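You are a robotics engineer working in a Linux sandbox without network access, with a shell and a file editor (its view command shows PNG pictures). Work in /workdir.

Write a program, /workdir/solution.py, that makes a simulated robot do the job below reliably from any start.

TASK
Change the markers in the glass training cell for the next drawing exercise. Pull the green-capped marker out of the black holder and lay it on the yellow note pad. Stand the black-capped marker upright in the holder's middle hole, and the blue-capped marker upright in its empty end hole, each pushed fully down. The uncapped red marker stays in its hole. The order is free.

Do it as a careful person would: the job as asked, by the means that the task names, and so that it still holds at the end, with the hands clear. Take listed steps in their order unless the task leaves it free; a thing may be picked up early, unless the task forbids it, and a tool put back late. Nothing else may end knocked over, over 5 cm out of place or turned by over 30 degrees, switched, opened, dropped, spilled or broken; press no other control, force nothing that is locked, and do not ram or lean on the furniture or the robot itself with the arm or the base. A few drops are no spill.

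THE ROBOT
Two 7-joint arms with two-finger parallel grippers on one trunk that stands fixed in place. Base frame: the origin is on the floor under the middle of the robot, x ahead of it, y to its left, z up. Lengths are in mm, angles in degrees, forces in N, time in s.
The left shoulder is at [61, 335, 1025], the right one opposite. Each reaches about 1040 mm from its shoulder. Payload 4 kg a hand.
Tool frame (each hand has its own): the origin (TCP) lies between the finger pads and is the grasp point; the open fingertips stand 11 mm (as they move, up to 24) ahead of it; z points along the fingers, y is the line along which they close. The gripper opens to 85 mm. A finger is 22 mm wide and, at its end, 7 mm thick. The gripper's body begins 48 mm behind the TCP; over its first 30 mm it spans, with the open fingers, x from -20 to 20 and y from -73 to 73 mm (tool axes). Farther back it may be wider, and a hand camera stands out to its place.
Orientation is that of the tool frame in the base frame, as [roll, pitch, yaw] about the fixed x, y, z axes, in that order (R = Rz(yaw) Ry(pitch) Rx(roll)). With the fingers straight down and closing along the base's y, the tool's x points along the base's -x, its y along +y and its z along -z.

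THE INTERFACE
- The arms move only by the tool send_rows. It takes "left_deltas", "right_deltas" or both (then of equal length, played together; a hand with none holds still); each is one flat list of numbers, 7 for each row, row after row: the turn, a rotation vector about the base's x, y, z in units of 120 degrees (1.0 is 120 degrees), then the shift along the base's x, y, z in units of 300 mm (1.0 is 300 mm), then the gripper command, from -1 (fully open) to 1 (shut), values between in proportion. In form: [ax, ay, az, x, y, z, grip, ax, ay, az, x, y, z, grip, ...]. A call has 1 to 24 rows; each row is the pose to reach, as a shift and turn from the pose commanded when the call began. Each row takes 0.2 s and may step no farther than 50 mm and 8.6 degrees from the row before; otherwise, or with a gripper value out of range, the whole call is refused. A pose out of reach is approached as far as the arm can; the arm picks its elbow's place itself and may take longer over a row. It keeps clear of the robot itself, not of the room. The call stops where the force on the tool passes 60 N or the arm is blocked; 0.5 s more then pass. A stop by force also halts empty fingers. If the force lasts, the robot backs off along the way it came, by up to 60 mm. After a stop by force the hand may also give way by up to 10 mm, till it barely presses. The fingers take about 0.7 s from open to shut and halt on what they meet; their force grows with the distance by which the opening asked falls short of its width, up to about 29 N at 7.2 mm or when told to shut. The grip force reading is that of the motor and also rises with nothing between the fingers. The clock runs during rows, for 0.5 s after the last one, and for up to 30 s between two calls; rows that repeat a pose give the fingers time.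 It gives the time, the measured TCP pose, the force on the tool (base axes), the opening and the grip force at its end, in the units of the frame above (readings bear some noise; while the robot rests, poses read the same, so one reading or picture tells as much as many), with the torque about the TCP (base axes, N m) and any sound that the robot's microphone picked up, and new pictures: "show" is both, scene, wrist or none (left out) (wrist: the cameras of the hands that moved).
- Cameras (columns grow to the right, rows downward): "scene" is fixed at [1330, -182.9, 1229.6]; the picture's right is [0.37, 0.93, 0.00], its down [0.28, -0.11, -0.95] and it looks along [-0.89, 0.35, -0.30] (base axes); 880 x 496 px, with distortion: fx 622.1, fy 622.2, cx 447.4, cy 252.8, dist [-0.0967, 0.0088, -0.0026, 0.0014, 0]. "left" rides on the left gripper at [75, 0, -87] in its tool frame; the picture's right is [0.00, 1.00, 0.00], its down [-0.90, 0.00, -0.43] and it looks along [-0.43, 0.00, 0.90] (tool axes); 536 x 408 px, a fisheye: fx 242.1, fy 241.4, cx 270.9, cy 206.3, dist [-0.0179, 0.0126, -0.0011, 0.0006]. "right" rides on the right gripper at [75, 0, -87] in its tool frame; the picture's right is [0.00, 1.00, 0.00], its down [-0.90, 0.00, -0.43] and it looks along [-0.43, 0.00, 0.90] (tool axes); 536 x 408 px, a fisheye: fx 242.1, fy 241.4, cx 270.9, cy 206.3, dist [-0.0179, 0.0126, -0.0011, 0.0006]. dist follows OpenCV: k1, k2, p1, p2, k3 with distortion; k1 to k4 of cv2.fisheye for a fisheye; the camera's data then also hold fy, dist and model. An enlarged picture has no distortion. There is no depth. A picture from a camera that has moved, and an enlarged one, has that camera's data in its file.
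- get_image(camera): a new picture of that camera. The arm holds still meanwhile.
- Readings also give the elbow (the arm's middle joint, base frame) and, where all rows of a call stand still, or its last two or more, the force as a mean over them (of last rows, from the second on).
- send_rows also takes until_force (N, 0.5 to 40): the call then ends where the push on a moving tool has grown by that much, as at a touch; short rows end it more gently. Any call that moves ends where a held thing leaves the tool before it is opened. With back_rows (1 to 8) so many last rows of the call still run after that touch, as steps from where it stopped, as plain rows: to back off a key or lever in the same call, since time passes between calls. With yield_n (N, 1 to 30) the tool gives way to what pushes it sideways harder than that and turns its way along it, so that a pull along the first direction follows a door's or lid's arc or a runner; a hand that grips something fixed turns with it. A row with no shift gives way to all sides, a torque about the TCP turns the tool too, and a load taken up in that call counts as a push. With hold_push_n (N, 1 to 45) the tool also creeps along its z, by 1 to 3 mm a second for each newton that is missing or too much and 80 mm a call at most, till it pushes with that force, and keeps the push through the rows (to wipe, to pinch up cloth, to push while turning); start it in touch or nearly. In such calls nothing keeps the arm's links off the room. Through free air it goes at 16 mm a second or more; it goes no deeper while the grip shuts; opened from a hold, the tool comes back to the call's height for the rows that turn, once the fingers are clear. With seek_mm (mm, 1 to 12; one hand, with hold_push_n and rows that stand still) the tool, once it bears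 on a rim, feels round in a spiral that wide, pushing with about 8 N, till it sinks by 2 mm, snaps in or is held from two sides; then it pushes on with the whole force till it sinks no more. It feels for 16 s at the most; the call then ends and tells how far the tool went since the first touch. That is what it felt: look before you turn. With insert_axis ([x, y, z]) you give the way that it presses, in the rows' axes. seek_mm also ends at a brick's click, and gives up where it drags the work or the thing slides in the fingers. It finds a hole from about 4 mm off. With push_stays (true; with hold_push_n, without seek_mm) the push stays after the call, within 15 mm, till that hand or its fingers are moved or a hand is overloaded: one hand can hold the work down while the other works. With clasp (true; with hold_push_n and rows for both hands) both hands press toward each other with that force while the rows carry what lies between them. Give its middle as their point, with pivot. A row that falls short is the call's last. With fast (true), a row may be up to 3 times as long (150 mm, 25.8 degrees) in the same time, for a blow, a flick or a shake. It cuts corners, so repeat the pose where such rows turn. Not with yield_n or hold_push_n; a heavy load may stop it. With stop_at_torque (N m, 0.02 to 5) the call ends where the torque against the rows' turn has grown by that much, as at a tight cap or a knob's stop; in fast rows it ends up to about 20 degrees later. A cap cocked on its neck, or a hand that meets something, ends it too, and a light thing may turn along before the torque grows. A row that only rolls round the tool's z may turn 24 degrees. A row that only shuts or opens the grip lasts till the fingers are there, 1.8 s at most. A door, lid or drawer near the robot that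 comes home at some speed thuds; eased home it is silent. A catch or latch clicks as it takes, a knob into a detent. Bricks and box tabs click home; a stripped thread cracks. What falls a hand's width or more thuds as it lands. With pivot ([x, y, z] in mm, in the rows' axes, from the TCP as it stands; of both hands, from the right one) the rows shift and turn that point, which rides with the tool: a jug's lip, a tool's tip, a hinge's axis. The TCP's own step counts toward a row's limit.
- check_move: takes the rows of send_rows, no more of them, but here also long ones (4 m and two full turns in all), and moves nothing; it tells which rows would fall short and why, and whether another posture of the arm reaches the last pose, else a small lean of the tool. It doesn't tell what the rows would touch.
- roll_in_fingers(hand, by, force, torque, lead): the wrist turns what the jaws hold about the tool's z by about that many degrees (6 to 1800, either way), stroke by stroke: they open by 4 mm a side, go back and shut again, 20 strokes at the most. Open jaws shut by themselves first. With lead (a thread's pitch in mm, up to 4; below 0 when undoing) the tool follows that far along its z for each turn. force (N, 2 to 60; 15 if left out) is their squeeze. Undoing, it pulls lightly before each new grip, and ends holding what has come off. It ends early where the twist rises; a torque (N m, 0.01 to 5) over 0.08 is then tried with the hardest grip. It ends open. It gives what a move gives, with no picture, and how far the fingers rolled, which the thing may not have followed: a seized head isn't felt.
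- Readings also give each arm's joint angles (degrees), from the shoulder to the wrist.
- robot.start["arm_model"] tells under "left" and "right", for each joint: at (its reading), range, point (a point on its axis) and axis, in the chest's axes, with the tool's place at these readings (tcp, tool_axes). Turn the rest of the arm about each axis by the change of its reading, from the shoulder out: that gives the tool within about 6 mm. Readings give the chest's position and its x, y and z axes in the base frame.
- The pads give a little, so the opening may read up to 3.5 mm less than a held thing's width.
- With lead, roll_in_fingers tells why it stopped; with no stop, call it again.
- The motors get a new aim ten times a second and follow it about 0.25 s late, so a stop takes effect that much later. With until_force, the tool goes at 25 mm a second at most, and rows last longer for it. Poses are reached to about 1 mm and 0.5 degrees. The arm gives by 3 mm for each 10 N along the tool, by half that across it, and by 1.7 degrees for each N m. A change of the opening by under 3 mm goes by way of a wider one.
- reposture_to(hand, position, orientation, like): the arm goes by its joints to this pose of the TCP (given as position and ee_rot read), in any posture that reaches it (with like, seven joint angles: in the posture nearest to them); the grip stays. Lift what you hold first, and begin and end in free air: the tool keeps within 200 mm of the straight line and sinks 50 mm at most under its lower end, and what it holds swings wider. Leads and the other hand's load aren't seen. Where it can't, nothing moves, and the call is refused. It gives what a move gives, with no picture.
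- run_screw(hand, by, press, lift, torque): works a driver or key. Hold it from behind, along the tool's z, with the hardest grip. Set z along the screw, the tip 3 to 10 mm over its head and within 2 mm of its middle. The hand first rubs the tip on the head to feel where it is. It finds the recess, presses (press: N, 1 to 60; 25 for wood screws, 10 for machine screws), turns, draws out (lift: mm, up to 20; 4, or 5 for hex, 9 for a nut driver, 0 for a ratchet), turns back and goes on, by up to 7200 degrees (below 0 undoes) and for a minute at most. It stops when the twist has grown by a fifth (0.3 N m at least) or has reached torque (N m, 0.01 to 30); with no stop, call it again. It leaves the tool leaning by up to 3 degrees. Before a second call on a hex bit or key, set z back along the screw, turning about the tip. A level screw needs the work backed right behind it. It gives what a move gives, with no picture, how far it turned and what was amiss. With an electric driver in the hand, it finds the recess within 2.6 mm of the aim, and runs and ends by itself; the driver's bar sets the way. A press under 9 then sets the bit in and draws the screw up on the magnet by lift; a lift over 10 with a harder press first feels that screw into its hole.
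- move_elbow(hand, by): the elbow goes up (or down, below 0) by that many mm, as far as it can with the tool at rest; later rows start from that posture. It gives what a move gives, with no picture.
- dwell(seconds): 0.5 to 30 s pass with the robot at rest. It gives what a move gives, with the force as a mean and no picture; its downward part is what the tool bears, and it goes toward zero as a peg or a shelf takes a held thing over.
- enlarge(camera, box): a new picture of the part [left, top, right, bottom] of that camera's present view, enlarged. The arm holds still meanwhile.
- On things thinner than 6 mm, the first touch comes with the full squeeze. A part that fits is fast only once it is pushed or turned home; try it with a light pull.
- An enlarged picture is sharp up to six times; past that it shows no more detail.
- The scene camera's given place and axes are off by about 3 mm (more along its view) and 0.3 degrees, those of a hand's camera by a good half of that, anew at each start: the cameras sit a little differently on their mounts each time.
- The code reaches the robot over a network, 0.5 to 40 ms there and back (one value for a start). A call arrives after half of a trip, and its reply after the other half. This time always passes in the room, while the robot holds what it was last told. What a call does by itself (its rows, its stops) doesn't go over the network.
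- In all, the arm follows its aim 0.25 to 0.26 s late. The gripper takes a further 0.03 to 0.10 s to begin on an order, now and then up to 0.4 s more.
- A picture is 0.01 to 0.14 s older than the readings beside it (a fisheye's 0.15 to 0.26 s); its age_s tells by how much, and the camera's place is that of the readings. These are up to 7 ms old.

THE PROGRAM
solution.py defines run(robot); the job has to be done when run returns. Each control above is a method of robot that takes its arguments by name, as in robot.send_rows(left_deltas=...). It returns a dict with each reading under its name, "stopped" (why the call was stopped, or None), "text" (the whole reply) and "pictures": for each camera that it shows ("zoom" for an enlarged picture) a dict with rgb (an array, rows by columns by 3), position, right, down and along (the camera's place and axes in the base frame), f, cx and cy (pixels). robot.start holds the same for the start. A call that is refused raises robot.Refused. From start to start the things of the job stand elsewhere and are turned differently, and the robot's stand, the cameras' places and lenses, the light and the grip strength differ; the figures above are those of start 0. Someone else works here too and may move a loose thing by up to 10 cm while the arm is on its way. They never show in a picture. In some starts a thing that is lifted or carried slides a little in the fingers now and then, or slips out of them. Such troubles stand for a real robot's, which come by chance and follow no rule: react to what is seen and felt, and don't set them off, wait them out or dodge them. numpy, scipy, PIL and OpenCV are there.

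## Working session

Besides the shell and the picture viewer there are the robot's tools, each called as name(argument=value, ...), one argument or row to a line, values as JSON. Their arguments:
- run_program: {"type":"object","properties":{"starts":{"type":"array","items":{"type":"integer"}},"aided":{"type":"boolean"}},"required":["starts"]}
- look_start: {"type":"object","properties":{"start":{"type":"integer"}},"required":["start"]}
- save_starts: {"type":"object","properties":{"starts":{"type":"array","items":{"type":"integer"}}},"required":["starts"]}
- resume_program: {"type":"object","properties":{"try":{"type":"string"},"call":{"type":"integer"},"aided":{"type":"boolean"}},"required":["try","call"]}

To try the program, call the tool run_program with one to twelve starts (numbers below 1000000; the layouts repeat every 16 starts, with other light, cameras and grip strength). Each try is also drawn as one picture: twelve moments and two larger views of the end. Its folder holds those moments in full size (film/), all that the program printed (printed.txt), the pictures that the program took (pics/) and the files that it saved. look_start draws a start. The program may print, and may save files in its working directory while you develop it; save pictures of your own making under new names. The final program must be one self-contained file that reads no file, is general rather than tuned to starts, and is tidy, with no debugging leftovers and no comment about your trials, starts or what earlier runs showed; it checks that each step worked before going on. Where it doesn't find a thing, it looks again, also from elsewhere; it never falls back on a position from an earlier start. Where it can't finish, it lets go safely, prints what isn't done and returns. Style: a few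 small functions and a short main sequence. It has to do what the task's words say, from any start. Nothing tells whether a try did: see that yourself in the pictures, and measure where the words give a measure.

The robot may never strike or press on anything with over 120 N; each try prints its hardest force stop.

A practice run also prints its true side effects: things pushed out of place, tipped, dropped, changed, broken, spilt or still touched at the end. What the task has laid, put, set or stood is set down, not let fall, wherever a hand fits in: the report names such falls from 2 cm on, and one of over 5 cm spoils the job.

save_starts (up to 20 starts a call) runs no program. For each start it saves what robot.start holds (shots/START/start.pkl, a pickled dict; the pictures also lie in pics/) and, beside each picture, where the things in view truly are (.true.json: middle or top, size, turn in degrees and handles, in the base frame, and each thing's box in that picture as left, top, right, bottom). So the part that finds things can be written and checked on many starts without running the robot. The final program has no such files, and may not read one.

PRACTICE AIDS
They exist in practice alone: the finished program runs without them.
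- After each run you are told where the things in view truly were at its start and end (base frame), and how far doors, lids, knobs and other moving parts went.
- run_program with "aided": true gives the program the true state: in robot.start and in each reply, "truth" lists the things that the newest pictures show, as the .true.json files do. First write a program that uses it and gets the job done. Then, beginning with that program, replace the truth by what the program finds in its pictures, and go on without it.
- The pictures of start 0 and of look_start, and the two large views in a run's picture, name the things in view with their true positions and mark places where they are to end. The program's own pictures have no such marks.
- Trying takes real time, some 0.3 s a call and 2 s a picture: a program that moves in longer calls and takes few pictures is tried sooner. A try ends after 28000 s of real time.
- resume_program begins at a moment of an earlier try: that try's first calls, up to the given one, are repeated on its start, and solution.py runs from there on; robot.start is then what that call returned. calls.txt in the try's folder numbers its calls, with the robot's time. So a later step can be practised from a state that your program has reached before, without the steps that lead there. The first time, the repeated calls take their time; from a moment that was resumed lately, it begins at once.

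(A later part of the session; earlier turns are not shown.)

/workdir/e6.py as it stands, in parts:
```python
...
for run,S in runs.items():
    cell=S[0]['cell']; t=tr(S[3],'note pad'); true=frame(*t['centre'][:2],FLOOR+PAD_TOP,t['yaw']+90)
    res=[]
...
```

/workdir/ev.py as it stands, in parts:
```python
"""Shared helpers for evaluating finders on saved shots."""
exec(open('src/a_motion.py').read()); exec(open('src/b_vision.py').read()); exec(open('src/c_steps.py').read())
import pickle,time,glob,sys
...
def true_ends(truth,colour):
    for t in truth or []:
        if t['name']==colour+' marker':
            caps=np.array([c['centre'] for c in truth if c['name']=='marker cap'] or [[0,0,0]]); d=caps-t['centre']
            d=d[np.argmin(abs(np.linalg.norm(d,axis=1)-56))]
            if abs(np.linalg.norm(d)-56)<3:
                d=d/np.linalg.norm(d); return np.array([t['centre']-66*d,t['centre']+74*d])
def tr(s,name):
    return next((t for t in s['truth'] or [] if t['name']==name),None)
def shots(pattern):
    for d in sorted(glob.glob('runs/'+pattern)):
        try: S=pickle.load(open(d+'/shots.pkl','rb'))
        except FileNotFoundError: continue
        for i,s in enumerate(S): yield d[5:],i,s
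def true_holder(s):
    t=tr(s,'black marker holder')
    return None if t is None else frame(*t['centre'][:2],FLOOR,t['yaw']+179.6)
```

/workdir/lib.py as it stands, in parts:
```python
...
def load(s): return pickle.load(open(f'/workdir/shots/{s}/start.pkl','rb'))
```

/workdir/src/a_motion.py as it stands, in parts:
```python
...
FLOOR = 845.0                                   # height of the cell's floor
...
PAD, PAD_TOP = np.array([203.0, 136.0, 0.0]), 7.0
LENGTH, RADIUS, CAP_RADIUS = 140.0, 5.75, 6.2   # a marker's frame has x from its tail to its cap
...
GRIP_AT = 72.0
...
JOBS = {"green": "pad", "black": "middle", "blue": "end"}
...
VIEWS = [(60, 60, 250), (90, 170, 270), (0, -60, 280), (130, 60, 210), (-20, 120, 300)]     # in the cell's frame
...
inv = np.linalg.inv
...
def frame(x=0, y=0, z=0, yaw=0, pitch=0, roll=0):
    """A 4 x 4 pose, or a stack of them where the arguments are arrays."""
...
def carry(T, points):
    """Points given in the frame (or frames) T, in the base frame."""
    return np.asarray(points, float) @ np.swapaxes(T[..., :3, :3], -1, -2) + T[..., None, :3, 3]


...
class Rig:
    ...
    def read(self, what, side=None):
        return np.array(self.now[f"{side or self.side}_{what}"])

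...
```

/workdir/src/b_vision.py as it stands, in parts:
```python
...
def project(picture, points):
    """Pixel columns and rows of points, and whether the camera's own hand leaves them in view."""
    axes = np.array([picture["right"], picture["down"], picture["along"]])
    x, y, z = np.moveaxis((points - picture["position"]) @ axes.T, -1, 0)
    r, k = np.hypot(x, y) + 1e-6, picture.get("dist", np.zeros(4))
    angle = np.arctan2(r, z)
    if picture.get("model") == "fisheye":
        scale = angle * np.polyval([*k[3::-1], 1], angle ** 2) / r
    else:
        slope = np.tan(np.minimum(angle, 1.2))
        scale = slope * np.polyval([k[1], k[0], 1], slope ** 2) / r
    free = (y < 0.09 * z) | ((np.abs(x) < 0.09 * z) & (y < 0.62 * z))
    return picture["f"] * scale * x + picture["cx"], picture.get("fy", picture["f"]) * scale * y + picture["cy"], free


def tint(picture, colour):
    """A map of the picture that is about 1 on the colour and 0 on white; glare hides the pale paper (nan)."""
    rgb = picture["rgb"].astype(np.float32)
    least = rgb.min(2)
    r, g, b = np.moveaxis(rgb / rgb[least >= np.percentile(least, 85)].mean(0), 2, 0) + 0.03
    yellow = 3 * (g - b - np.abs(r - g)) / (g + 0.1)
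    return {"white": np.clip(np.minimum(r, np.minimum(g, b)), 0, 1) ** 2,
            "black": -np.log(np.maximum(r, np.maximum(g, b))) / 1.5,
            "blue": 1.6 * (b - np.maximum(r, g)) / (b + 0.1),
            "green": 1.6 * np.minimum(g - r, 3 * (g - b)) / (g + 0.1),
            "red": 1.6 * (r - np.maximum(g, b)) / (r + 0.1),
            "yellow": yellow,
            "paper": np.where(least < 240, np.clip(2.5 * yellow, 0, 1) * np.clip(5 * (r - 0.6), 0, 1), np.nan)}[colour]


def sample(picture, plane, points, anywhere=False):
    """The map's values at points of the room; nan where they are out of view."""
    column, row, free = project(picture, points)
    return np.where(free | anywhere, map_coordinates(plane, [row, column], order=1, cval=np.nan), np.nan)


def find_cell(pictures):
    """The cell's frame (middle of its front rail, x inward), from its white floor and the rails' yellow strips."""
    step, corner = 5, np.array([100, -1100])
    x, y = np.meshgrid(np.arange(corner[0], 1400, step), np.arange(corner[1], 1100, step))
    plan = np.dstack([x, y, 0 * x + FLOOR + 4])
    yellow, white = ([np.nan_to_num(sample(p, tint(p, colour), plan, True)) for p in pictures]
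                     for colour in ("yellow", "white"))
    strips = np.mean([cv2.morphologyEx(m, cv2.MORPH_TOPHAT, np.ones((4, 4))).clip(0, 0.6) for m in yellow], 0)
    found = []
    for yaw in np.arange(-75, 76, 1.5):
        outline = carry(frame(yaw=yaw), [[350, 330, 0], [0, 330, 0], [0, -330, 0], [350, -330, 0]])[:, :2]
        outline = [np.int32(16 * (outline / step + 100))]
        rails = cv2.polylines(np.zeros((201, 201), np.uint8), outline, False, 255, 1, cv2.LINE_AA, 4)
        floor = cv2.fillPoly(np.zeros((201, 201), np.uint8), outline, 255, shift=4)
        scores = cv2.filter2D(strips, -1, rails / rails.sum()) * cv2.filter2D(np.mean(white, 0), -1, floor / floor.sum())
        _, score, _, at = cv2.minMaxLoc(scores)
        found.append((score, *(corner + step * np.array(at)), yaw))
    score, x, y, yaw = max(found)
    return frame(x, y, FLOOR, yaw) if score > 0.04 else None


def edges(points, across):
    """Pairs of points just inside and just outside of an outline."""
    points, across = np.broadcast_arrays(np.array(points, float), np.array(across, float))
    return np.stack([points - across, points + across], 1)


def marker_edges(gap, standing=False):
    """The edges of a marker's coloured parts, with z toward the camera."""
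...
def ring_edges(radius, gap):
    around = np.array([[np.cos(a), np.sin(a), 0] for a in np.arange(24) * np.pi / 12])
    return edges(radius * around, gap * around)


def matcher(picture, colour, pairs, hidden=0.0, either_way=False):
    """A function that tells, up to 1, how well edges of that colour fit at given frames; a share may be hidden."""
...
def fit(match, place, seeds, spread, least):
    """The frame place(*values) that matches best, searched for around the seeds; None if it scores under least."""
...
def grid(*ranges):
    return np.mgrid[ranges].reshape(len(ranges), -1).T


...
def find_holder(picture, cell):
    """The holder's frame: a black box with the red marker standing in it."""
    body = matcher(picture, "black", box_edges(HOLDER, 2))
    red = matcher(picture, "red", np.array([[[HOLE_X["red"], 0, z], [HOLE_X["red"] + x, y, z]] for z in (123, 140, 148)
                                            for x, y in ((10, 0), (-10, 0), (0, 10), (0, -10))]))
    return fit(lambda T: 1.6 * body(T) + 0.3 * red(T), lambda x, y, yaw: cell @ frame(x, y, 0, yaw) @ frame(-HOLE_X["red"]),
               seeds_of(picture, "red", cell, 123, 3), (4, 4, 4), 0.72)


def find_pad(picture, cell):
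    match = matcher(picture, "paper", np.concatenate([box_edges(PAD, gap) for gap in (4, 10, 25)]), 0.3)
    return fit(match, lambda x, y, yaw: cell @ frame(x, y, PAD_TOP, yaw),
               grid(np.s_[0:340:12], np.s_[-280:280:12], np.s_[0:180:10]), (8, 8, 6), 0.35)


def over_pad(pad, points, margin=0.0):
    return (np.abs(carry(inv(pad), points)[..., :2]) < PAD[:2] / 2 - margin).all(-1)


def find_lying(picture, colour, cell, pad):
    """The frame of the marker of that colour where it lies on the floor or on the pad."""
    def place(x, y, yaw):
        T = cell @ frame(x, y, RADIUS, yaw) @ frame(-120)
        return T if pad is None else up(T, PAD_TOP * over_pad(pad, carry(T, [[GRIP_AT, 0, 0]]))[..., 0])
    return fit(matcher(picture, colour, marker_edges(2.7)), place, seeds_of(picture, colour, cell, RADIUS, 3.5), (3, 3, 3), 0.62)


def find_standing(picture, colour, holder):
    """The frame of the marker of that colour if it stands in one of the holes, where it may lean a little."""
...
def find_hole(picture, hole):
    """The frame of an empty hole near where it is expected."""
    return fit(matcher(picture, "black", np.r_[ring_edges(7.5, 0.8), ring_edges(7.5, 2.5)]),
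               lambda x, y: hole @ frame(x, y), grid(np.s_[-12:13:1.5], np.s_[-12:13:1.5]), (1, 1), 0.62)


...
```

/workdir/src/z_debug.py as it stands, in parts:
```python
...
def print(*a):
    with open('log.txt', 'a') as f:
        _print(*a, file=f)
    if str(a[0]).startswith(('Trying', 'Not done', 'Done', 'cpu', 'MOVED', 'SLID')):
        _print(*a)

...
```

```bash
cd /workdir; python - <<'E'
p='src/b_vision.py'; s=open(p).read()
s=s.replace("""    free = (y < 0.09 * z) | ((np.abs(x) < 0.09 * z) & (y < 0.62 * z))
""","""    free = (picture.get("model") != "fisheye") | (y < 0.09 * z) | ((np.abs(x) < 0.09 * z) & (y < 0.62 * z))
""")
open(p,'w').write(s)
E
cat > e8.py <<'E'
exec(open('ev.py').read())
from PIL import Image
np.set_printoptions(precision=2)
STEP=2.5; N=150
def planes(p):
    rgb=p['rgb'].astype(np.float32); least=rgb.min(2)
    r,g,b=np.moveaxis(rgb/rgb[least>=np.percentile(least,85)].mean(0),2,0)+.03
    return (np.minimum(r,g)-b)/(g+.1)*np.clip(4*(g-.35),0,1), tint(p,'black')
def ortho(p,plane,M):
    pts=carry(M,STEP*grid(np.s_[-N:N+1],np.s_[-N:N+1],np.s_[0:1]))
    return sample(p,plane,pts).reshape(2*N+1,-1).T.astype(np.float32)
def maps(p,M,eps):
    Y,K=(ortho(p,pl,M) for pl in planes(p))
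    gy,gx=np.nan_to_num(np.gradient(cv2.GaussianBlur(Y,(5,5),1)))
    n=np.hypot(np.hypot(gx,gy),eps)
    div=-np.gradient(gx/n,axis=1)-np.gradient(gy/n,axis=0)
    Dk=np.tanh(10*cv2.morphologyEx(np.nan_to_num(K),cv2.MORPH_TOPHAT,np.ones((5,5))))
    return div,Dk
def kern(x0,x1,y,yaw,fill=True):
    o=[np.int32(16*(carry(frame(yaw=yaw),[[x0,y,0],[x1,y,0],[x1,-y,0],[x0,-y,0]])[:,:2]/STEP+55))]
    k=cv2.fillPoly(np.zeros((111,111),np.uint8),o,255,cv2.LINE_AA,4) if fill else cv2.polylines(np.zeros((111,111),np.uint8),o,True,255,1,cv2.LINE_AA,4)
    return k.astype(np.float32)/255
YAWS=np.arange(0,360,3)
KS=[(kern(-100,100,66.5,a)/(678/STEP),kern(86,100,66.5,a)/(306/STEP),(k:=kern(-103,103,69.5,a,False))/k.sum(),(k:=kern(-94,78,60,a))/k.sum()) for a in YAWS]
def feats(p,M,eps):
    div,Dk=maps(p,M,eps)
    return np.array([[cv2.filter2D(m,-1,k)[50:251,105:215] for m,k in zip((div,div,Dk,Dk),ks)] for ks in KS],np.float16).swapaxes(0,1)
runs={}
for run,i,s in shots('010*'): runs.setdefault(run,[]).append(s)
W=[[1,0,0,0],[1,.3,.5,-1],[1,.3,.5,-2],[1,.5,.5,-2],[1,.3,1,-2],[1,.3,.25,-2],[1,.15,.5,-2]]
SETS=([1],[0,1],[0,1,3],[0,1,2,3])
for eps in (.004,.012):
  res=[]
  for run,S in runs.items():
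    M=S[0]['cell']@frame(150,0,6.5); t=tr(S[3],'note pad'); c=carry(inv(M),[t['centre']])[0]
    x,y=np.meshgrid((np.arange(105,215)-N)*STEP,(np.arange(50,251)-N)*STEP); d=np.hypot(x-c[0],y-c[1])
    R=np.array([feats(s['pic'],M,eps) for s in [S[0],*S[3:6]]])
    row=[]
    for sets in SETS:
        A=R[sets].astype(np.float32).mean(0)
        row.append([(s[d<10].max(),s[d>30].max()) for w in W for s in [np.tensordot(np.float32(w),A,1).max(0)]])
    res.append(row)
  res=np.array(res)
  for j,w in enumerate(W):
    for k,sets in enumerate(SETS):
        a=res[:,k,j]; print(eps,w,str(sets).ljust(12),'true',np.sort(a[:,0])[:3],'false',np.sort(a[:,1])[-2:],'margin',np.sort(a[:,0]-a[:,1])[:4])
E
timeout 580 python e8.py
```

```text
0.004 [1, 0, 0, 0] [1]          true [0.53 0.6  0.63] false [0.57 0.59] margin [0.   0.03 0.04 0.08]
0.004 [1, 0, 0, 0] [0, 1]       true [0.37 0.59 0.6 ] false [0.5  0.51] margin [0.02 0.09 0.18 0.23]
0.004 [1, 0, 0, 0] [0, 1, 3]    true [0.51 0.63 0.64] false [0.45 0.47] margin [0.17 0.2  0.22 0.27]
0.004 [1, 0, 0, 0] [0, 1, 2, 3] true [0.52 0.57 0.59] false [0.45 0.46] margin [0.16 0.2  0.21 0.25]
0.004 [1, 0.3, 0.5, -1] [1]          true [0.77 0.85 0.96] false [0.82 0.82] margin [0.08 0.17 0.17 0.22]
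0.004 [1, 0.3, 0.5, -1] [0, 1]       true [0.59 0.86 0.92] false [0.64 0.7 ] margin [0.15 0.26 0.41 0.44]
0.004 [1, 0.3, 0.5, -1] [0, 1, 3]    true [0.78 0.98 0.98] false [0.63 0.75] margin [0.23 0.35 0.45 0.45]
0.004 [1, 0.3, 0.5, -1] [0, 1, 2, 3] true [0.76 0.91 0.94] false [0.58 0.64] margin [0.3  0.31 0.37 0.46]
0.004 [1, 0.3, 0.5, -2] [1]          true [0.75 0.83 0.95] false [0.75 0.77] margin [0.08 0.19 0.19 0.28]
0.004 [1, 0.3, 0.5, -2] [0, 1]       true [0.53 0.83 0.84] false [0.55 0.63] margin [0.19 0.3  0.45 0.47]
0.004 [1, 0.3, 0.5, -2] [0, 1, 3]    true [0.73 0.93 0.96] false [0.57 0.68] margin [0.28 0.4  0.49 0.49]
0.004 [1, 0.3, 0.5, -2] [0, 1, 2, 3] true [0.71 0.89 0.91] false [0.53 0.57] margin [0.34 0.35 0.41 0.5 ]
0.004 [1, 0.5, 0.5, -2] [1]          true [0.84 0.89 1.13] false [0.9  0.91] margin [0.13 0.21 0.23 0.32]
0.004 [1, 0.5, 0.5, -2] [0, 1]       true [0.64 0.93 1.02] false [0.67 0.75] margin [0.23 0.35 0.45 0.51]
0.004 [1, 0.5, 0.5, -2] [0, 1, 3]    true [0.86 1.07 1.1 ] false [0.68 0.82] margin [0.28 0.46 0.5  0.53]
0.004 [1, 0.5, 0.5, -2] [0, 1, 2, 3] true [0.81 0.96 1.07] false [0.64 0.71] margin [0.36 0.37 0.39 0.54]
0.004 [1, 0.3, 1, -2] [1]          true [0.91 1.   1.05] false [0.94 0.95] margin [0.09 0.22 0.22 0.26]
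0.004 [1, 0.3, 1, -2] [0, 1]       true [0.65 0.97 1.02] false [0.69 0.81] margin [0.16 0.39 0.51 0.51]
0.004 [1, 0.3, 1, -2] [0, 1, 3]    true [0.87 1.06 1.12] false [0.69 0.86] margin [0.26 0.39 0.5  0.52]
0.004 [1, 0.3, 1, -2] [0, 1, 2, 3] true [0.85 1.04 1.07] false [0.66 0.71] margin [0.35 0.38 0.43 0.55]
0.004 [1, 0.3, 0.25, -2] [1]          true [0.68 0.76 0.91] false [0.67 0.74] margin [0.07 0.16 0.17 0.3 ]
0.004 [1, 0.3, 0.25, -2] [0, 1]       true [0.47 0.75 0.78] false [0.49 0.54] margin [0.18 0.29 0.4  0.44]
0.004 [1, 0.3, 0.25, -2] [0, 1, 3]    true [0.67 0.86 0.86] false [0.51 0.59] margin [0.29 0.39 0.47 0.47]
0.004 [1, 0.3, 0.25, -2] [0, 1, 2, 3] true [0.64 0.79 0.84] false [0.47 0.5 ] margin [0.34 0.34 0.39 0.46]
0.004 [1, 0.15, 0.5, -2] [1]          true [0.7  0.79 0.82] false [0.67 0.67] margin [0.06 0.15 0.17 0.23]
0.004 [1, 0.15, 0.5, -2] [0, 1]       true [0.44 0.72 0.74] false [0.53 0.53] margin [0.15 0.26 0.38 0.41]
0.004 [1, 0.15, 0.5, -2] [0, 1, 3]    true [0.64 0.8  0.85] false [0.51 0.58] margin [0.28 0.35 0.45 0.45]
0.004 [1, 0.15, 0.5, -2] [0, 1, 2, 3] true [0.64 0.78 0.81] false [0.5  0.51] margin [0.31 0.35 0.37 0.42]
0.012 [1, 0, 0, 0] [1]          true [0.45 0.47 0.51] false [0.48 0.51] margin [0.01 0.02 0.07 0.08]
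0.012 [1, 0, 0, 0] [0, 1]       true [0.32 0.48 0.55] false [0.45 0.45] margin [0.05 0.1  0.16 0.18]
0.012 [1, 0, 0, 0] [0, 1, 3]    true [0.45 0.52 0.55] false [0.42 0.44] margin [0.15 0.18 0.19 0.22]
0.012 [1, 0, 0, 0] [0, 1, 2, 3] true [0.47 0.49 0.5 ] false [0.41 0.42] margin [0.17 0.18 0.2  0.21]
0.012 [1, 0.3, 0.5, -1] [1]          true [0.7  0.76 0.8 ] false [0.73 0.73] margin [0.12 0.16 0.16 0.18]
0.012 [1, 0.3, 0.5, -1] [0, 1]       true [0.53 0.8  0.82] false [0.59 0.63] margin [0.18 0.26 0.35 0.39]
0.012 [1, 0.3, 0.5, -1] [0, 1, 3]    true [0.7  0.83 0.88] false [0.58 0.66] margin [0.22 0.33 0.37 0.45]
0.012 [1, 0.3, 0.5, -1] [0, 1, 2, 3] true [0.68 0.81 0.84] false [0.52 0.56] margin [0.28 0.3  0.38 0.38]
0.012 [1, 0.3, 0.5, -2] [1]          true [0.68 0.74 0.79] false [0.66 0.66] margin [0.14 0.18 0.2  0.25]
0.012 [1, 0.3, 0.5, -2] [0, 1]       true [0.47 0.73 0.79] false [0.51 0.55] margin [0.22 0.31 0.38 0.43]
0.012 [1, 0.3, 0.5, -2] [0, 1, 3]    true [0.65 0.78 0.86] false [0.52 0.59] margin [0.27 0.37 0.4  0.48]
0.012 [1, 0.3, 0.5, -2] [0, 1, 2, 3] true [0.64 0.77 0.82] false [0.47 0.49] margin [0.33 0.33 0.41 0.42]
0.012 [1, 0.5, 0.5, -2] [1]          true [0.76 0.79 0.95] false [0.77 0.8 ] margin [0.18 0.19 0.23 0.29]
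0.012 [1, 0.5, 0.5, -2] [0, 1]       true [0.57 0.85 0.9 ] false [0.6  0.67] margin [0.27 0.34 0.42 0.47]
0.012 [1, 0.5, 0.5, -2] [0, 1, 3]    true [0.76 0.93 0.99] false [0.61 0.72] margin [0.27 0.43 0.43 0.49]
0.012 [1, 0.5, 0.5, -2] [0, 1, 2, 3] true [0.72 0.92 0.93] false [0.55 0.62] margin [0.34 0.35 0.4  0.46]
0.012 [1, 0.3, 1, -2] [1]          true [0.84 0.88 0.92] false [0.85 0.85] margin [0.14 0.16 0.19 0.25]
0.012 [1, 0.3, 1, -2] [0, 1]       true [0.59 0.89 0.92] false [0.65 0.74] margin [0.24 0.4  0.41 0.49]
0.012 [1, 0.3, 1, -2] [0, 1, 3]    true [0.79 0.93 1.02] false [0.64 0.77] margin [0.25 0.38 0.43 0.52]
0.012 [1, 0.3, 1, -2] [0, 1, 2, 3] true [0.79 0.91 0.98] false [0.61 0.63] margin [0.34 0.35 0.44 0.48]
0.012 [1, 0.3, 0.25, -2] [1]          true [0.61 0.66 0.74] false [0.57 0.58] margin [0.12 0.16 0.18 0.28]
0.012 [1, 0.3, 0.25, -2] [0, 1]       true [0.41 0.66 0.68] false [0.43 0.46] margin [0.21 0.27 0.37 0.39]
0.012 [1, 0.3, 0.25, -2] [0, 1, 3]    true [0.59 0.72 0.78] false [0.46 0.5 ] margin [0.28 0.37 0.38 0.45]
0.012 [1, 0.3, 0.25, -2] [0, 1, 2, 3] true [0.57 0.71 0.74] false [0.41 0.42] margin [0.32 0.33 0.39 0.39]
0.012 [1, 0.15, 0.5, -2] [1]          true [0.62 0.67 0.71] false [0.58 0.58] margin [0.11 0.16 0.16 0.21]
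0.012 [1, 0.15, 0.5, -2] [0, 1]       true [0.39 0.61 0.67] false [0.48 0.5 ] margin [0.17 0.28 0.36 0.36]
0.012 [1, 0.15, 0.5, -2] [0, 1, 3]    true [0.57 0.67 0.77] false [0.47 0.5 ] margin [0.27 0.33 0.37 0.42]
0.012 [1, 0.15, 0.5, -2] [0, 1, 2, 3] true [0.58 0.66 0.73] false [0.47 0.47] margin [0.28 0.33 0.36 0.38]
```

```bash
cd /workdir; python - <<'E'
p='src/b_vision.py'; s=open(p).read()
a=s.index('def tint('); b=s.index('def edges(')
s=s[:a]+'''def tint(picture, colour):
    """A map of the picture that is about 1 on the colour and 0 on white."""
    rgb = picture["rgb"].astype(np.float32)
    least = rgb.min(2)
    r, g, b = np.moveaxis(rgb / rgb[least >= np.percentile(least, 85)].mean(0), 2, 0) + 0.03
    return {"white": np.clip(np.minimum(r, np.minimum(g, b)), 0, 1) ** 2,
            "black": -np.log(np.maximum(r, np.maximum(g, b))) / 1.5,
            "blue": 1.6 * (b - np.maximum(r, g)) / (b + 0.1),
            "green": 1.6 * np.minimum(g - r, 3 * (g - b)) / (g + 0.1),
            "red": 1.6 * (r - np.maximum(g, b)) / (r + 0.1),
            "yellow": 3 * (g - b - np.abs(r - g)) / (g + 0.1),
            "paper": 4 * (np.minimum(r, g) - b) / (g + 0.1) * np.clip(4 * (g - 0.35), 0, 1)}[colour]


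def sample(picture, plane, points, anywhere=False):
    """The map's values at points of the room; nan where they are out of view."""
    column, row, free = project(picture, points)
    return np.where(free | anywhere, map_coordinates(plane, [row, column], order=1, cval=np.nan), np.nan)


def overlay(plan, near, far, half, yaw, filled=True):
    """At each place of a plan, its mean over a turned rectangle, or along the three nearer sides of it."""
    reach = int(np.hypot(far, half)) + 3
    corners = carry(frame(reach, reach, 0, yaw), [[far, half, 0], [near, half, 0], [near, -half, 0], [far, -half, 0]])
    shape, stencil = [np.int32(16 * corners[:, :2])], np.zeros((2 * reach + 1,) * 2, np.uint8)
    if filled:
        cv2.fillPoly(stencil, shape, 255, cv2.LINE_AA, 4)
    else:
        cv2.polylines(stencil, shape, False, 255, 1, cv2.LINE_AA, 4)
    return cv2.filter2D(plan, -1, stencil / stencil.sum())


def find_cell(pictures):
    """The cell's frame (middle of its front rail, x inward), from its white floor and the rails' yellow strips."""
    x, y = np.meshgrid(np.arange(100, 1400, 5), np.arange(-1100, 1100, 5))
    yellow, white = ([np.nan_to_num(sample(p, tint(p, colour), np.dstack([x, y, 0 * x + FLOOR + 4]), True))
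                      for p in pictures] for colour in ("yellow", "white"))
    strips = np.mean([cv2.morphologyEx(m, cv2.MORPH_TOPHAT, np.ones((4, 4))).clip(0, 0.6) for m in yellow], 0)
    found = []
    for yaw in np.arange(-75, 76, 1.5):
        scores = overlay(strips, 0, 70, 66, yaw, filled=False) * overlay(np.mean(white, 0), 0, 70, 66, yaw)
        found.append((scores.max(), x.flat[scores.argmax()], y.flat[scores.argmax()], yaw))
    score, x, y, yaw = max(found)
    return frame(x, y, FLOOR, yaw) if score > 0.04 else None


def find_pad(pictures, cell):
    """The pad's frame. Glare may bleach its paper, so its binding, its shaded sides and its plain face count too."""
    x, y = np.meshgrid(np.arange(-90, 450, 3), np.arange(-390, 390, 3))
    points, bulge, lines = carry(cell, np.dstack([x, y, 0 * x + PAD_TOP])), 0, 0
    for picture in pictures:
        paper, dark = (sample(picture, tint(picture, colour), points) for colour in ("paper", "black"))
        slope = np.nan_to_num(np.gradient(cv2.GaussianBlur(paper, (5, 5), 1)))
        slope /= np.hypot(np.hypot(*slope), 0.04)
        bulge -= np.gradient(slope[0], axis=0) + np.gradient(slope[1], axis=1)      # sums to the edges around an area
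        lines += np.tanh(10 * cv2.morphologyEx(np.nan_to_num(dark), cv2.MORPH_TOPHAT, np.ones((4, 4))))
    scores = np.array([13.5 * overlay(bulge, -33.3, 33.3, 22.2, yaw) + 1.3 * overlay(bulge, 28.7, 33.3, 22.2, yaw)
                       + 0.5 * overlay(lines, -34.3, 34.3, 23.2, yaw, filled=False) - 2 * overlay(lines, -31, 26, 20, yaw)
                       for yaw in range(0, 360, 3)])
    scores[:, (x < 30) | (x > 330) | (np.abs(y) > 250)] = 0
    turn, *at = np.unravel_index(scores.argmax(), scores.shape)
    x, y, elsewhere = x[tuple(at)], y[tuple(at)], np.hypot(x - x[tuple(at)], y - y[tuple(at)]) > 30
    D['lead'] = scores.max() - scores[:, elsewhere].max()
    return cell @ frame(x, y, PAD_TOP, 3 * turn) if scores.max() - scores[:, elsewhere].max() > -0.6 else None


'''+s[b:]
a=s.index('def find_pad(picture, cell)'); b=s.index('def over_pad(')
s=s[:a]+s[b:]
s=s.replace("reach = int(np.hypot(far, half)) + 3","reach = int(np.hypot(max(far, -near), half)) + 3")
open(p,'w').write(s)
E
cat > e9.py <<'E'
exec(open('ev.py').read())
np.set_printoptions(precision=2)
runs={}
for run,i,s in shots('010*'): runs.setdefault(run,[]).append(s)
for run,S in runs.items():
    t=tr(S[3],'note pad'); o=[]; t0=time.time()
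    for sets in ([0],[3],[0,3],[0,3,4],[0,3,5],[0,3,4,5]):
        T=find_pad([S[k]['pic'] for k in sets],S[0]['cell'])
        o.append(f"{D['lead']:.2f}/{np.linalg.norm(T[:2,3]-t['centre'][:2]):.0f}")
    c=find_cell([s['pic'] for s in S[:3]])
    print(run,o,round(time.time()-t0,1),np.abs(c-S[0]['cell']).max().round(2),flush=True)
last=None
for run,i,s in shots('00[89]*'):
    if 'survey' in s['tag'] and (t:=tr(s,'note pad')) and (g:=tr(s,'green marker')) and g['centre'][2]<900 and run!=last:
        last=run
        T=find_pad([s['pic']],s['cell']); print(run,i,f"{D['lead']:.2f}/{np.linalg.norm(T[:2,3]-t['centre'][:2]):.0f}",end='; ')
E
timeout 580 python e9.py
```

```text
010_start12 ['0.75/6', '0.58/0', '1.34/3', '1.91/3', '2.11/3', '2.75/3'] 13.2 0.0
010_start14 ['0.35/13', '0.75/2', '0.98/5', '1.86/5', '1.74/5', '2.61/5'] 10.2 0.0
010_start15 ['0.46/2', '0.02/140', '0.43/2', '1.17/2', '1.00/2', '1.75/2'] 11.1 0.0
010_start16 ['0.82/4', '0.39/5', '1.40/2', '1.69/2', '1.94/2', '2.23/2'] 13.1 0.0
010_start17 ['0.41/2', '0.62/3', '1.02/2', '1.77/2', '1.56/2', '2.32/2'] 10.9 0.0
010_start18 ['0.86/2', '0.32/3', '1.24/3', '1.78/3', '0.84/3', '1.37/3'] 12.4 0.0
010_start19 ['0.32/17', '0.12/7', '0.43/4', '0.65/1', '1.26/1', '1.37/1'] 10.5 0.0
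010_start20 ['0.64/2', '0.30/6', '1.47/4', '1.95/4', '2.32/4', '2.81/4'] 10.6 0.0
010_start29 ['0.05/7', '0.92/2', '1.01/4', '1.87/2', '1.77/2', '2.57/2'] 9.5 0.0
010_start3 ['0.54/15', '0.38/4', '0.34/1', '0.58/1', '0.99/1', '1.30/4'] 10.0 0.0
010_start42 ['0.68/6', '0.72/1', '1.64/4', '2.06/4', '2.41/1', '2.97/1'] 9.5 0.0
010_start8 ['0.22/2', '0.26/2', '0.82/3', '1.37/2', '1.17/3', '1.91/2'] 9.7 0.0
008_start0 3 0.58/1; 008_start1 3 0.52/0; 008_start10 3 0.66/3; 009_start11 4 0.62/3; 009_start12 4 0.57/0; 009_start13 4 0.88/4; 009_start2 4 0.63/5; 009_start26 4 0.56/4; 009_start3 4 0.05/141; 009_start4 4 0.24/3; 009_start5 4 0.06/183; 009_start6 4 0.25/2; 009_start7 6 0.01/164; 009_start8 7 0.26/3; 009_start9 4 0.02/66; 
```

```bash
cd /workdir; cat > e10.py <<'E'
exec(open('ev.py').read())
part=int(sys.argv[1]); variant=sys.argv[2]
if variant!='0': exec(open(f'var{variant}.py').read())
out=[]
allshots=[(r,i,s) for pat in ('008*','009*','010*','01[1-9]*') for r,i,s in shots(pat) if 'survey' in s['tag'] or s['tag']=='look']
allshots=[a for k,a in enumerate(allshots) if not a[0].startswith(('008','009_start4','009_start12')) or k%3==0]
for run,i,s in allshots[part::2]:
    H=true_holder(s)
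    if H is None: continue
    p=s['pic']; view=np.linalg.norm(carry(inv(s['cell']),[s['tool'][:3,3]])-np.array(VIEWS+[(110,-90,220)]),axis=1).argmin()
    for c in JOBS:
        ends=true_ends(s['truth'],c); t=tr(s,c+' marker')
        state='?' if t is None else 'stand' if t['centre'][2]>900 else 'lie'
        for kind,f in (('stand',lambda:find_standing(p,c,H@frame(1.5,-2))),('lie',lambda:find_lying(p,c,s['cell'],None))):
            if kind not in sys.argv[3:]: continue
            T=f(); err=np.nan if T is None or t is None else np.linalg.norm(carry(T,[[66,0,0]])[0]-t['centre'])
            lean=np.nan if T is None else np.degrees(np.arccos(T[2,0]))
            out.append((run,i,view,c,state,kind,D['s'],err,lean))
pickle.dump(out,open(f'/tmp/m{variant}_{part}.pkl','wb'))
E
cat > e11.py <<'E'
import pickle,sys,numpy as np
np.set_printoptions(precision=2,suppress=True,linewidth=200)
o=sum((pickle.load(open(f'/tmp/m{sys.argv[1]}_{k}.pkl','rb')) for k in (0,1)),[])
for c in ('green','black','blue'):
  for kind in ('stand','lie'):
    a=[r for r in o if r[3]==c and r[5]==kind]
    if not a: continue
    good=[r for r in a if r[4]==kind and r[7]<14]; miss=[r for r in a if r[4]==kind and not r[7]<14]; false=[r for r in a if r[4] not in(kind,'?')]
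    print(c,kind,'true n',len(good),'low',np.sort([r[6] for r in good])[:8],'median',np.median([r[6] for r in good] or [0]).round(2),'| misfit',[(r[0][4:],r[1],int(r[2]),round(float(r[6]),2)) for r in miss][:6],'| false n',len(false),np.sort([r[6] for r in false])[-5:], '| lean',np.percentile([r[8] for r in good] or [0],[50,90,100]) if kind=='stand' else '')
    if kind=='stand' and good: print('     by view',[np.round(np.median([r[6] for r in good if r[2]==v] or [0]),2) for v in range(6)])
E
(OMP_NUM_THREADS=1 timeout 570 python e10.py 0 0 stand lie & OMP_NUM_THREADS=1 timeout 570 python e10.py 1 0 stand lie; wait); python e11.py 0
```

```text
green stand true n 72 low [0.15 0.33 0.39 0.41 0.44 0.45 0.46 0.47] median 0.74 | misfit [] | false n 72 [0.43 0.44 0.45 0.46 0.47] | lean [2.72 4.26 7.34]
     by view [np.float64(0.78), np.float64(0.52), np.float64(0.0), np.float64(0.82), np.float64(0.69), np.float64(0.46)]
green lie true n 62 low [0.25 0.25 0.58 0.58 0.67 0.68 0.68 0.69] median 0.74 | misfit [('start3', 4, 0, 0.24), ('start3', 13, 1, 0.17), ('start3', 25, 1, 0.17), ('start5', 27, 3, 0.18), ('start3', 5, 1, 0.17), ('start3', 12, 0, 0.2)] | false n 72 [0.58 0.58 0.59 0.61 0.62] | lean 
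black stand true n 51 low [0.51 0.56 0.57 0.57 0.57 0.58 0.58 0.58] median 0.69 | misfit [] | false n 93 [0.5  0.52 0.52 0.53 0.54] | lean [ 2.36  4.59 16.35]
     by view [np.float64(0.73), np.float64(0.58), np.float64(0.0), np.float64(0.69), np.float64(0.64), np.float64(0.0)]
black lie true n 69 low [0.8  0.8  0.81 0.83 0.86 0.88 0.89 0.89] median 0.95 | misfit [('start12', 6, 3, 0.54), ('start12', 8, 5, 0.47), ('start14', 6, 3, 0.55), ('start14', 8, 5, 0.47), ('start15', 6, 3, 0.49), ('start15', 8, 5, 0.45)] | false n 51 [0.54 0.55 0.57 0.57 0.6 ] | lean 
blue stand true n 15 low [0.52 0.53 0.56 0.56 0.79 0.79 0.8  0.82] median 0.82 | misfit [] | false n 129 [0.28 0.32 0.32 0.33 0.37] | lean [3.09 4.49 6.94]
     by view [np.float64(0.83), np.float64(0.54), np.float64(0.0), np.float64(0.83), np.float64(0.0), np.float64(0.0)]
blue lie true n 129 low [0.31 0.69 0.73 0.73 0.75 0.76 0.77 0.77] median 0.85 | misfit [] | false n 15 [0.15 0.28 0.29 0.3  0.31] | lean 
```

```bash
cd /workdir; cat > var1.py <<'E'
_tint=tint
def tint(picture,colour):
    if colour not in('black','green'): return _tint(picture,colour)
    rgb = picture["rgb"].astype(np.float32); least = rgb.min(2)
    c=rgb / rgb[least >= np.percentile(least, 85)].mean(0)+.03; r,g,b=np.moveaxis(c,2,0); mx,mn=c.max(2),c.min(2)
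    if colour=='green': return np.clip(1.6*np.minimum(g-r,3*(g-b))/(g+.1),0,None)
    return np.clip(-np.log(mx)/1.5-1.3*(mx-mn)/(mx+.1),0,None)
E
(OMP_NUM_THREADS=1 timeout 570 python e10.py 0 1 stand lie & OMP_NUM_THREADS=1 timeout 570 python e10.py 1 1 stand lie; wait); python e11.py 1 | sed 's/np.float64//g'; python - <<'E'
import pickle
o=sum((pickle.load(open(f'/tmp/m1_{k}.pkl','rb')) for k in (0,1)),[])
f=lambda L:[(r[0],r[1],int(r[2]),round(float(r[6]),2)) for r in L]
for c in ('green','black'):
    print(c,'false stand',f(sorted([r for r in o if r[3]==c and r[5]=='stand' and r[4]=='lie'],key=lambda r:-r[6])[:5]))
    print(c,'low stand',f(sorted([r for r in o if r[3]==c and r[5]=='stand' and r[4]=='stand' and r[2] in (0,3)],key=lambda r:r[6])[:6]))
    print(c,'low lie',f(sorted([r for r in o if r[3]==c and r[5]=='lie' and r[4]=='lie' and r[2] in (0,4)],key=lambda r:r[6])[:6]))
E
```

```text
green stand true n 72 low [0.13 0.31 0.38 0.4  0.42 0.44 0.44 0.44] median 0.72 | misfit [] | false n 72 [0.01 0.01 0.01 0.01 0.01] | lean [2.6  4.11 6.59]
     by view [(0.75), (0.49), (0.0), (0.8), (0.68), (0.44)]
green lie true n 62 low [0.24 0.25 0.58 0.58 0.67 0.67 0.68 0.68] median 0.73 | misfit [('start3', 4, 0, 0.22), ('start3', 13, 1, 0.17), ('start3', 25, 1, 0.18), ('start5', 27, 3, 0.17), ('start7', 7, 1, 0.25), ('start3', 5, 1, 0.17)] | false n 72 [0.56 0.58 0.59 0.59 0.59] | lean 
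black stand true n 51 low [0.52 0.52 0.54 0.55 0.55 0.57 0.59 0.6 ] median 0.73 | misfit [] | false n 93 [0.39 0.39 0.4  0.41 0.42] | lean [ 2.24  4.66 15.99]
     by view [(0.74), (0.56), (0.0), (0.75), (0.65), (0.0)]
black lie true n 69 low [0.77 0.78 0.79 0.79 0.83 0.86 0.86 0.87] median 0.93 | misfit [('start12', 6, 3, 0.57), ('start12', 8, 5, 0.47), ('start14', 6, 3, 0.57), ('start14', 8, 5, 0.47), ('start15', 6, 3, 0.54), ('start15', 8, 5, 0.44)] | false n 51 [0.53 0.53 0.54 0.54 0.55] | lean 
blue stand true n 15 low [0.52 0.53 0.56 0.56 0.79 0.79 0.8  0.82] median 0.82 | misfit [] | false n 129 [0.28 0.32 0.32 0.33 0.37] | lean [3.09 4.49 6.94]
     by view [(0.83), (0.54), (0.0), (0.83), (0.0), (0.0)]
blue lie true n 129 low [0.31 0.69 0.73 0.73 0.75 0.76 0.77 0.77] median 0.85 | misfit [] | false n 15 [0.15 0.28 0.29 0.3  0.31] | lean 
green false stand [('009_start5', 4, 0, 0.01), ('009_start2', 10, 0, 0.01), ('009_start2', 20, 0, 0.01), ('009_start8', 21, 1, 0.01), ('009_start5', 34, 0, 0.01)]
green low stand [('009_start5', 0, 0, 0.62), ('009_start26', 0, 0, 0.7), ('010_start16', 3, 0, 0.71), ('010_start15', 3, 0, 0.71), ('010_start42', 3, 0, 0.72), ('008_start0', 0, 0, 0.72)]
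green low lie [('009_start3', 12, 0, 0.19), ('009_start3', 4, 0, 0.22), ('009_start3', 24, 0, 0.23), ('009_start5', 28, 4, 0.58), ('009_start3', 18, 0, 0.67), ('009_start9', 18, 0, 0.67)]
black false stand [('010_start15', 3, 0, 0.42), ('010_start14', 3, 0, 0.41), ('010_start18', 3, 0, 0.4), ('009_start8', 8, 1, 0.39), ('010_start42', 3, 0, 0.39)]
black low stand [('009_start11', 23, 0, 0.59), ('009_start11', 32, 0, 0.6), ('009_start7', 35, 0, 0.6), ('009_start11', 16, 0, 0.61), ('009_start7', 46, 0, 0.63), ('009_start7', 31, 0, 0.63)]
black low lie [('009_start26', 6, 0, 0.77), ('009_start5', 8, 0, 0.78), ('009_start5', 4, 0, 0.79), ('009_start5', 0, 0, 0.79), ('010_start42', 7, 4, 0.83), ('010_start29', 7, 4, 0.86)]/workdir/e10.py:17: RuntimeWarning: invalid value encountered in arccos
  lean=np.nan if T is None else np.degrees(np.arccos(T[2,0]))
/workdir/e10.py:17: RuntimeWarning: invalid value encountered in arccos
  lean=np.nan if T is None else np.degrees(np.arccos(T[2,0]))
```

```bash
cd /workdir; python - <<'E'
p='src/b_vision.py'; s=open(p).read()
a=s.index('def tint('); b=s.index('def sample(')
s=s[:a]+'''def tint(picture, colour):
    """A map of the picture that is about 1 on the colour and 0 on white."""
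    rgb = picture["rgb"].astype(np.float32)
    rgb = rgb / rgb[rgb.min(2) >= np.percentile(rgb.min(2), 85)].mean(0) + 0.03
    (r, g, b), least, most = np.moveaxis(rgb, 2, 0), rgb.min(2), rgb.max(2)
    return {"white": np.minimum(least, 1) ** 2,
            "dark": -np.log(most) / 1.5,
            "black": np.maximum(-np.log(most) / 1.5 - 1.3 * (most - least) / (most + 0.1), 0),
            "blue": np.maximum(1.6 * (b - np.maximum(r, g)) / (b + 0.1), 0),
            "green": np.maximum(1.6 * np.minimum(g - r, 3 * (g - b)) / (g + 0.1), 0),
            "red": 1.6 * (r - np.maximum(g, b)) / (r + 0.1),
            "yellow": 3 * (g - b - np.abs(r - g)) / (g + 0.1),
            "paper": 4 * (np.minimum(r, g) - b) / (g + 0.1) * np.clip(4 * (g - 0.35), 0, 1)}[colour]


'''+s[b:]
s=s.replace('for colour in ("paper", "black"))','for colour in ("paper", "dark"))').replace('matcher(picture, "black", box_edges','matcher(picture, "dark", box_edges').replace('matcher(picture, "black", np.r_[ring','matcher(picture, "dark", np.r_[ring')
open(p,'w').write(s)
E
cat > e12.py <<'E'
exec(open('ev.py').read())
def held(picture,colour,expected,v):
    parts = matcher(picture, colour, np.r_[marker_edges(0.8), marker_edges(2)])
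    top=edges([[LENGTH,r*np.sin(a),-r*np.cos(a)] for r in [CAP_RADIUS] for a in np.linspace(-.9,.9,6)],[0,0,-1.2])
    end = matcher(picture, "dark", carry(frame(LENGTH, pitch=90), ring_edges(CAP_RADIUS, 0.7)), either_way=True)
    def match(T):
        moved = np.linalg.norm(carry(inv(expected) @ T, [[0, 0, 0], [LENGTH, 0, 0]]) - [[0,0,0],[LENGTH,0,0]], axis=-1).max(1)
        return parts(T) + v[0] * end(T) - moved / v[1]
    return fit(match, lambda x, y, pitch: expected @ frame(GRIP_AT + x, y, 0, 0, pitch) @ frame(-GRIP_AT),
               grid(np.s_[-30:31:1.5], np.s_[-1.5:2:1.5], np.s_[-20:21:2]), (1.5, 0.7, 1.5), 0.4)
R={}
seenk=set()
for run,i,s in shots('009*'):
    if not s['tag'].endswith('measure_held/look') or s['colour'] is None: continue
    k=(run,s['colour'],s['tag'],tuple(np.round(s['tool'][:3,3]/25)))
    if k in seenk: continue
    seenk.add(k)
    ends=true_ends(s['truth'],s['colour'])
    if ends is None: continue
    E0=s['tool']@s['held']
    for v in ((0,300),(.3,300),(.6,300)):
      for dx,dp in ((0,0),(10,0),(-8,8),(0,-10)):
        E=E0@frame(GRIP_AT+dx,0,0,0,dp)@frame(-GRIP_AT)
        T=held(s['pic'],s['colour'],E,v)
        e=carry(inv(T),ends)-[[0,0,0],[140,0,0]]
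        R.setdefault((s['colour'],v,(dx,dp)),[]).append((e[0,0],e[0,2],e[1,2],D['s']))
for k in sorted(R):
    a=np.array(R[k]); print(k,len(a),'along',a[:,0].mean().round(1),np.abs(a[:,0]).max().round(1),'tail z',a[:,1].mean().round(1),a[:,1].std().round(1),np.abs(a[:,1]).max().round(1),'score min',a[:,3].min().round(2))
E
timeout 580 python e12.py
```

```text
('black', (0, 300), (-8, 8)) 30 along 3.1 6.5 tail z -5.3 3.8 13.6 score min 0.62
('black', (0, 300), (0, -10)) 30 along 1.7 7.8 tail z -3.7 3.0 9.5 score min 0.57
('black', (0, 300), (0, 0)) 30 along 1.3 6.0 tail z -3.9 3.1 9.6 score min 0.6
('black', (0, 300), (10, 0)) 30 along 1.3 7.0 tail z -3.8 2.9 9.6 score min 0.57
('black', (0.3, 300), (-8, 8)) 30 along 2.8 6.8 tail z -4.6 3.6 11.1 score min 0.72
('black', (0.3, 300), (0, -10)) 30 along 1.4 7.6 tail z -3.6 3.1 9.5 score min 0.69
('black', (0.3, 300), (0, 0)) 30 along 1.5 6.4 tail z -4.5 3.3 9.6 score min 0.72
('black', (0.3, 300), (10, 0)) 30 along 1.3 6.8 tail z -4.3 3.2 9.6 score min 0.69
('black', (0.6, 300), (-8, 8)) 30 along 3.1 6.8 tail z -4.8 3.6 11.6 score min 0.82
('black', (0.6, 300), (0, -10)) 30 along 1.8 7.5 tail z -2.9 3.1 9.3 score min 0.81
('black', (0.6, 300), (0, 0)) 30 along 2.0 6.6 tail z -4.2 3.2 9.6 score min 0.83
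('black', (0.6, 300), (10, 0)) 30 along 1.7 6.7 tail z -4.5 3.2 9.6 score min 0.8
('blue', (0, 300), (-8, 8)) 32 along 1.1 5.4 tail z -1.0 1.1 3.3 score min 0.6
('blue', (0, 300), (0, -10)) 32 along 0.3 5.8 tail z -0.6 2.8 13.7 score min 0.63
('blue', (0, 300), (0, 0)) 32 along 0.2 4.7 tail z -1.2 1.2 3.7 score min 0.65
('blue', (0, 300), (10, 0)) 32 along 0.2 4.7 tail z -1.2 1.2 3.8 score min 0.64
('blue', (0.3, 300), (-8, 8)) 32 along 1.0 5.5 tail z -0.9 1.2 3.3 score min 0.7
('blue', (0.3, 300), (0, -10)) 32 along -0.6 6.1 tail z 0.9 4.2 12.8 score min 0.69
('blue', (0.3, 300), (0, 0)) 32 along 0.1 4.9 tail z -1.1 1.2 3.6 score min 0.72
('blue', (0.3, 300), (10, 0)) 32 along 0.1 4.9 tail z -1.2 1.3 3.8 score min 0.69
('blue', (0.6, 300), (-8, 8)) 32 along 0.9 5.8 tail z -0.2 3.4 15.9 score min 0.75
('blue', (0.6, 300), (0, -10)) 32 along -1.5 7.4 tail z 2.9 4.7 13.3 score min 0.74
('blue', (0.6, 300), (0, 0)) 32 along -0.7 4.9 tail z 0.9 3.8 13.0 score min 0.75
('blue', (0.6, 300), (10, 0)) 32 along -1.0 5.3 tail z 1.3 3.9 13.0 score min 0.72
('green', (0, 300), (-8, 8)) 12 along 3.5 7.1 tail z 0.3 1.2 2.4 score min 0.49
('green', (0, 300), (0, -10)) 12 along 2.9 9.5 tail z 0.9 1.9 6.3 score min 0.54
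('green', (0, 300), (0, 0)) 12 along 2.3 7.0 tail z 0.3 1.7 4.8 score min 0.54
('green', (0, 300), (10, 0)) 12 along 2.2 7.0 tail z 0.4 1.8 5.1 score min 0.52
('green', (0.3, 300), (-8, 8)) 12 along 3.4 7.1 tail z 0.3 1.2 2.2 score min 0.56
('green', (0.3, 300), (0, -10)) 12 along -0.0 9.6 tail z 4.7 4.5 10.8 score min 0.6
('green', (0.3, 300), (0, 0)) 12 along 2.0 7.0 tail z 0.4 1.9 5.7 score min 0.62
('green', (0.3, 300), (10, 0)) 12 along 1.9 7.0 tail z 0.5 2.2 6.8 score min 0.6
('green', (0.6, 300), (-8, 8)) 12 along 2.2 7.8 tail z 1.7 5.5 19.5 score min 0.65
('green', (0.6, 300), (0, -10)) 12 along -3.4 5.8 tail z 10.7 5.5 22.7 score min 0.66
('green', (0.6, 300), (0, 0)) 12 along 1.0 7.1 tail z 2.1 3.6 10.4 score min 0.7
('green', (0.6, 300), (10, 0)) 12 along -0.3 7.1 tail z 4.8 5.0 12.4 score min 0.67
```

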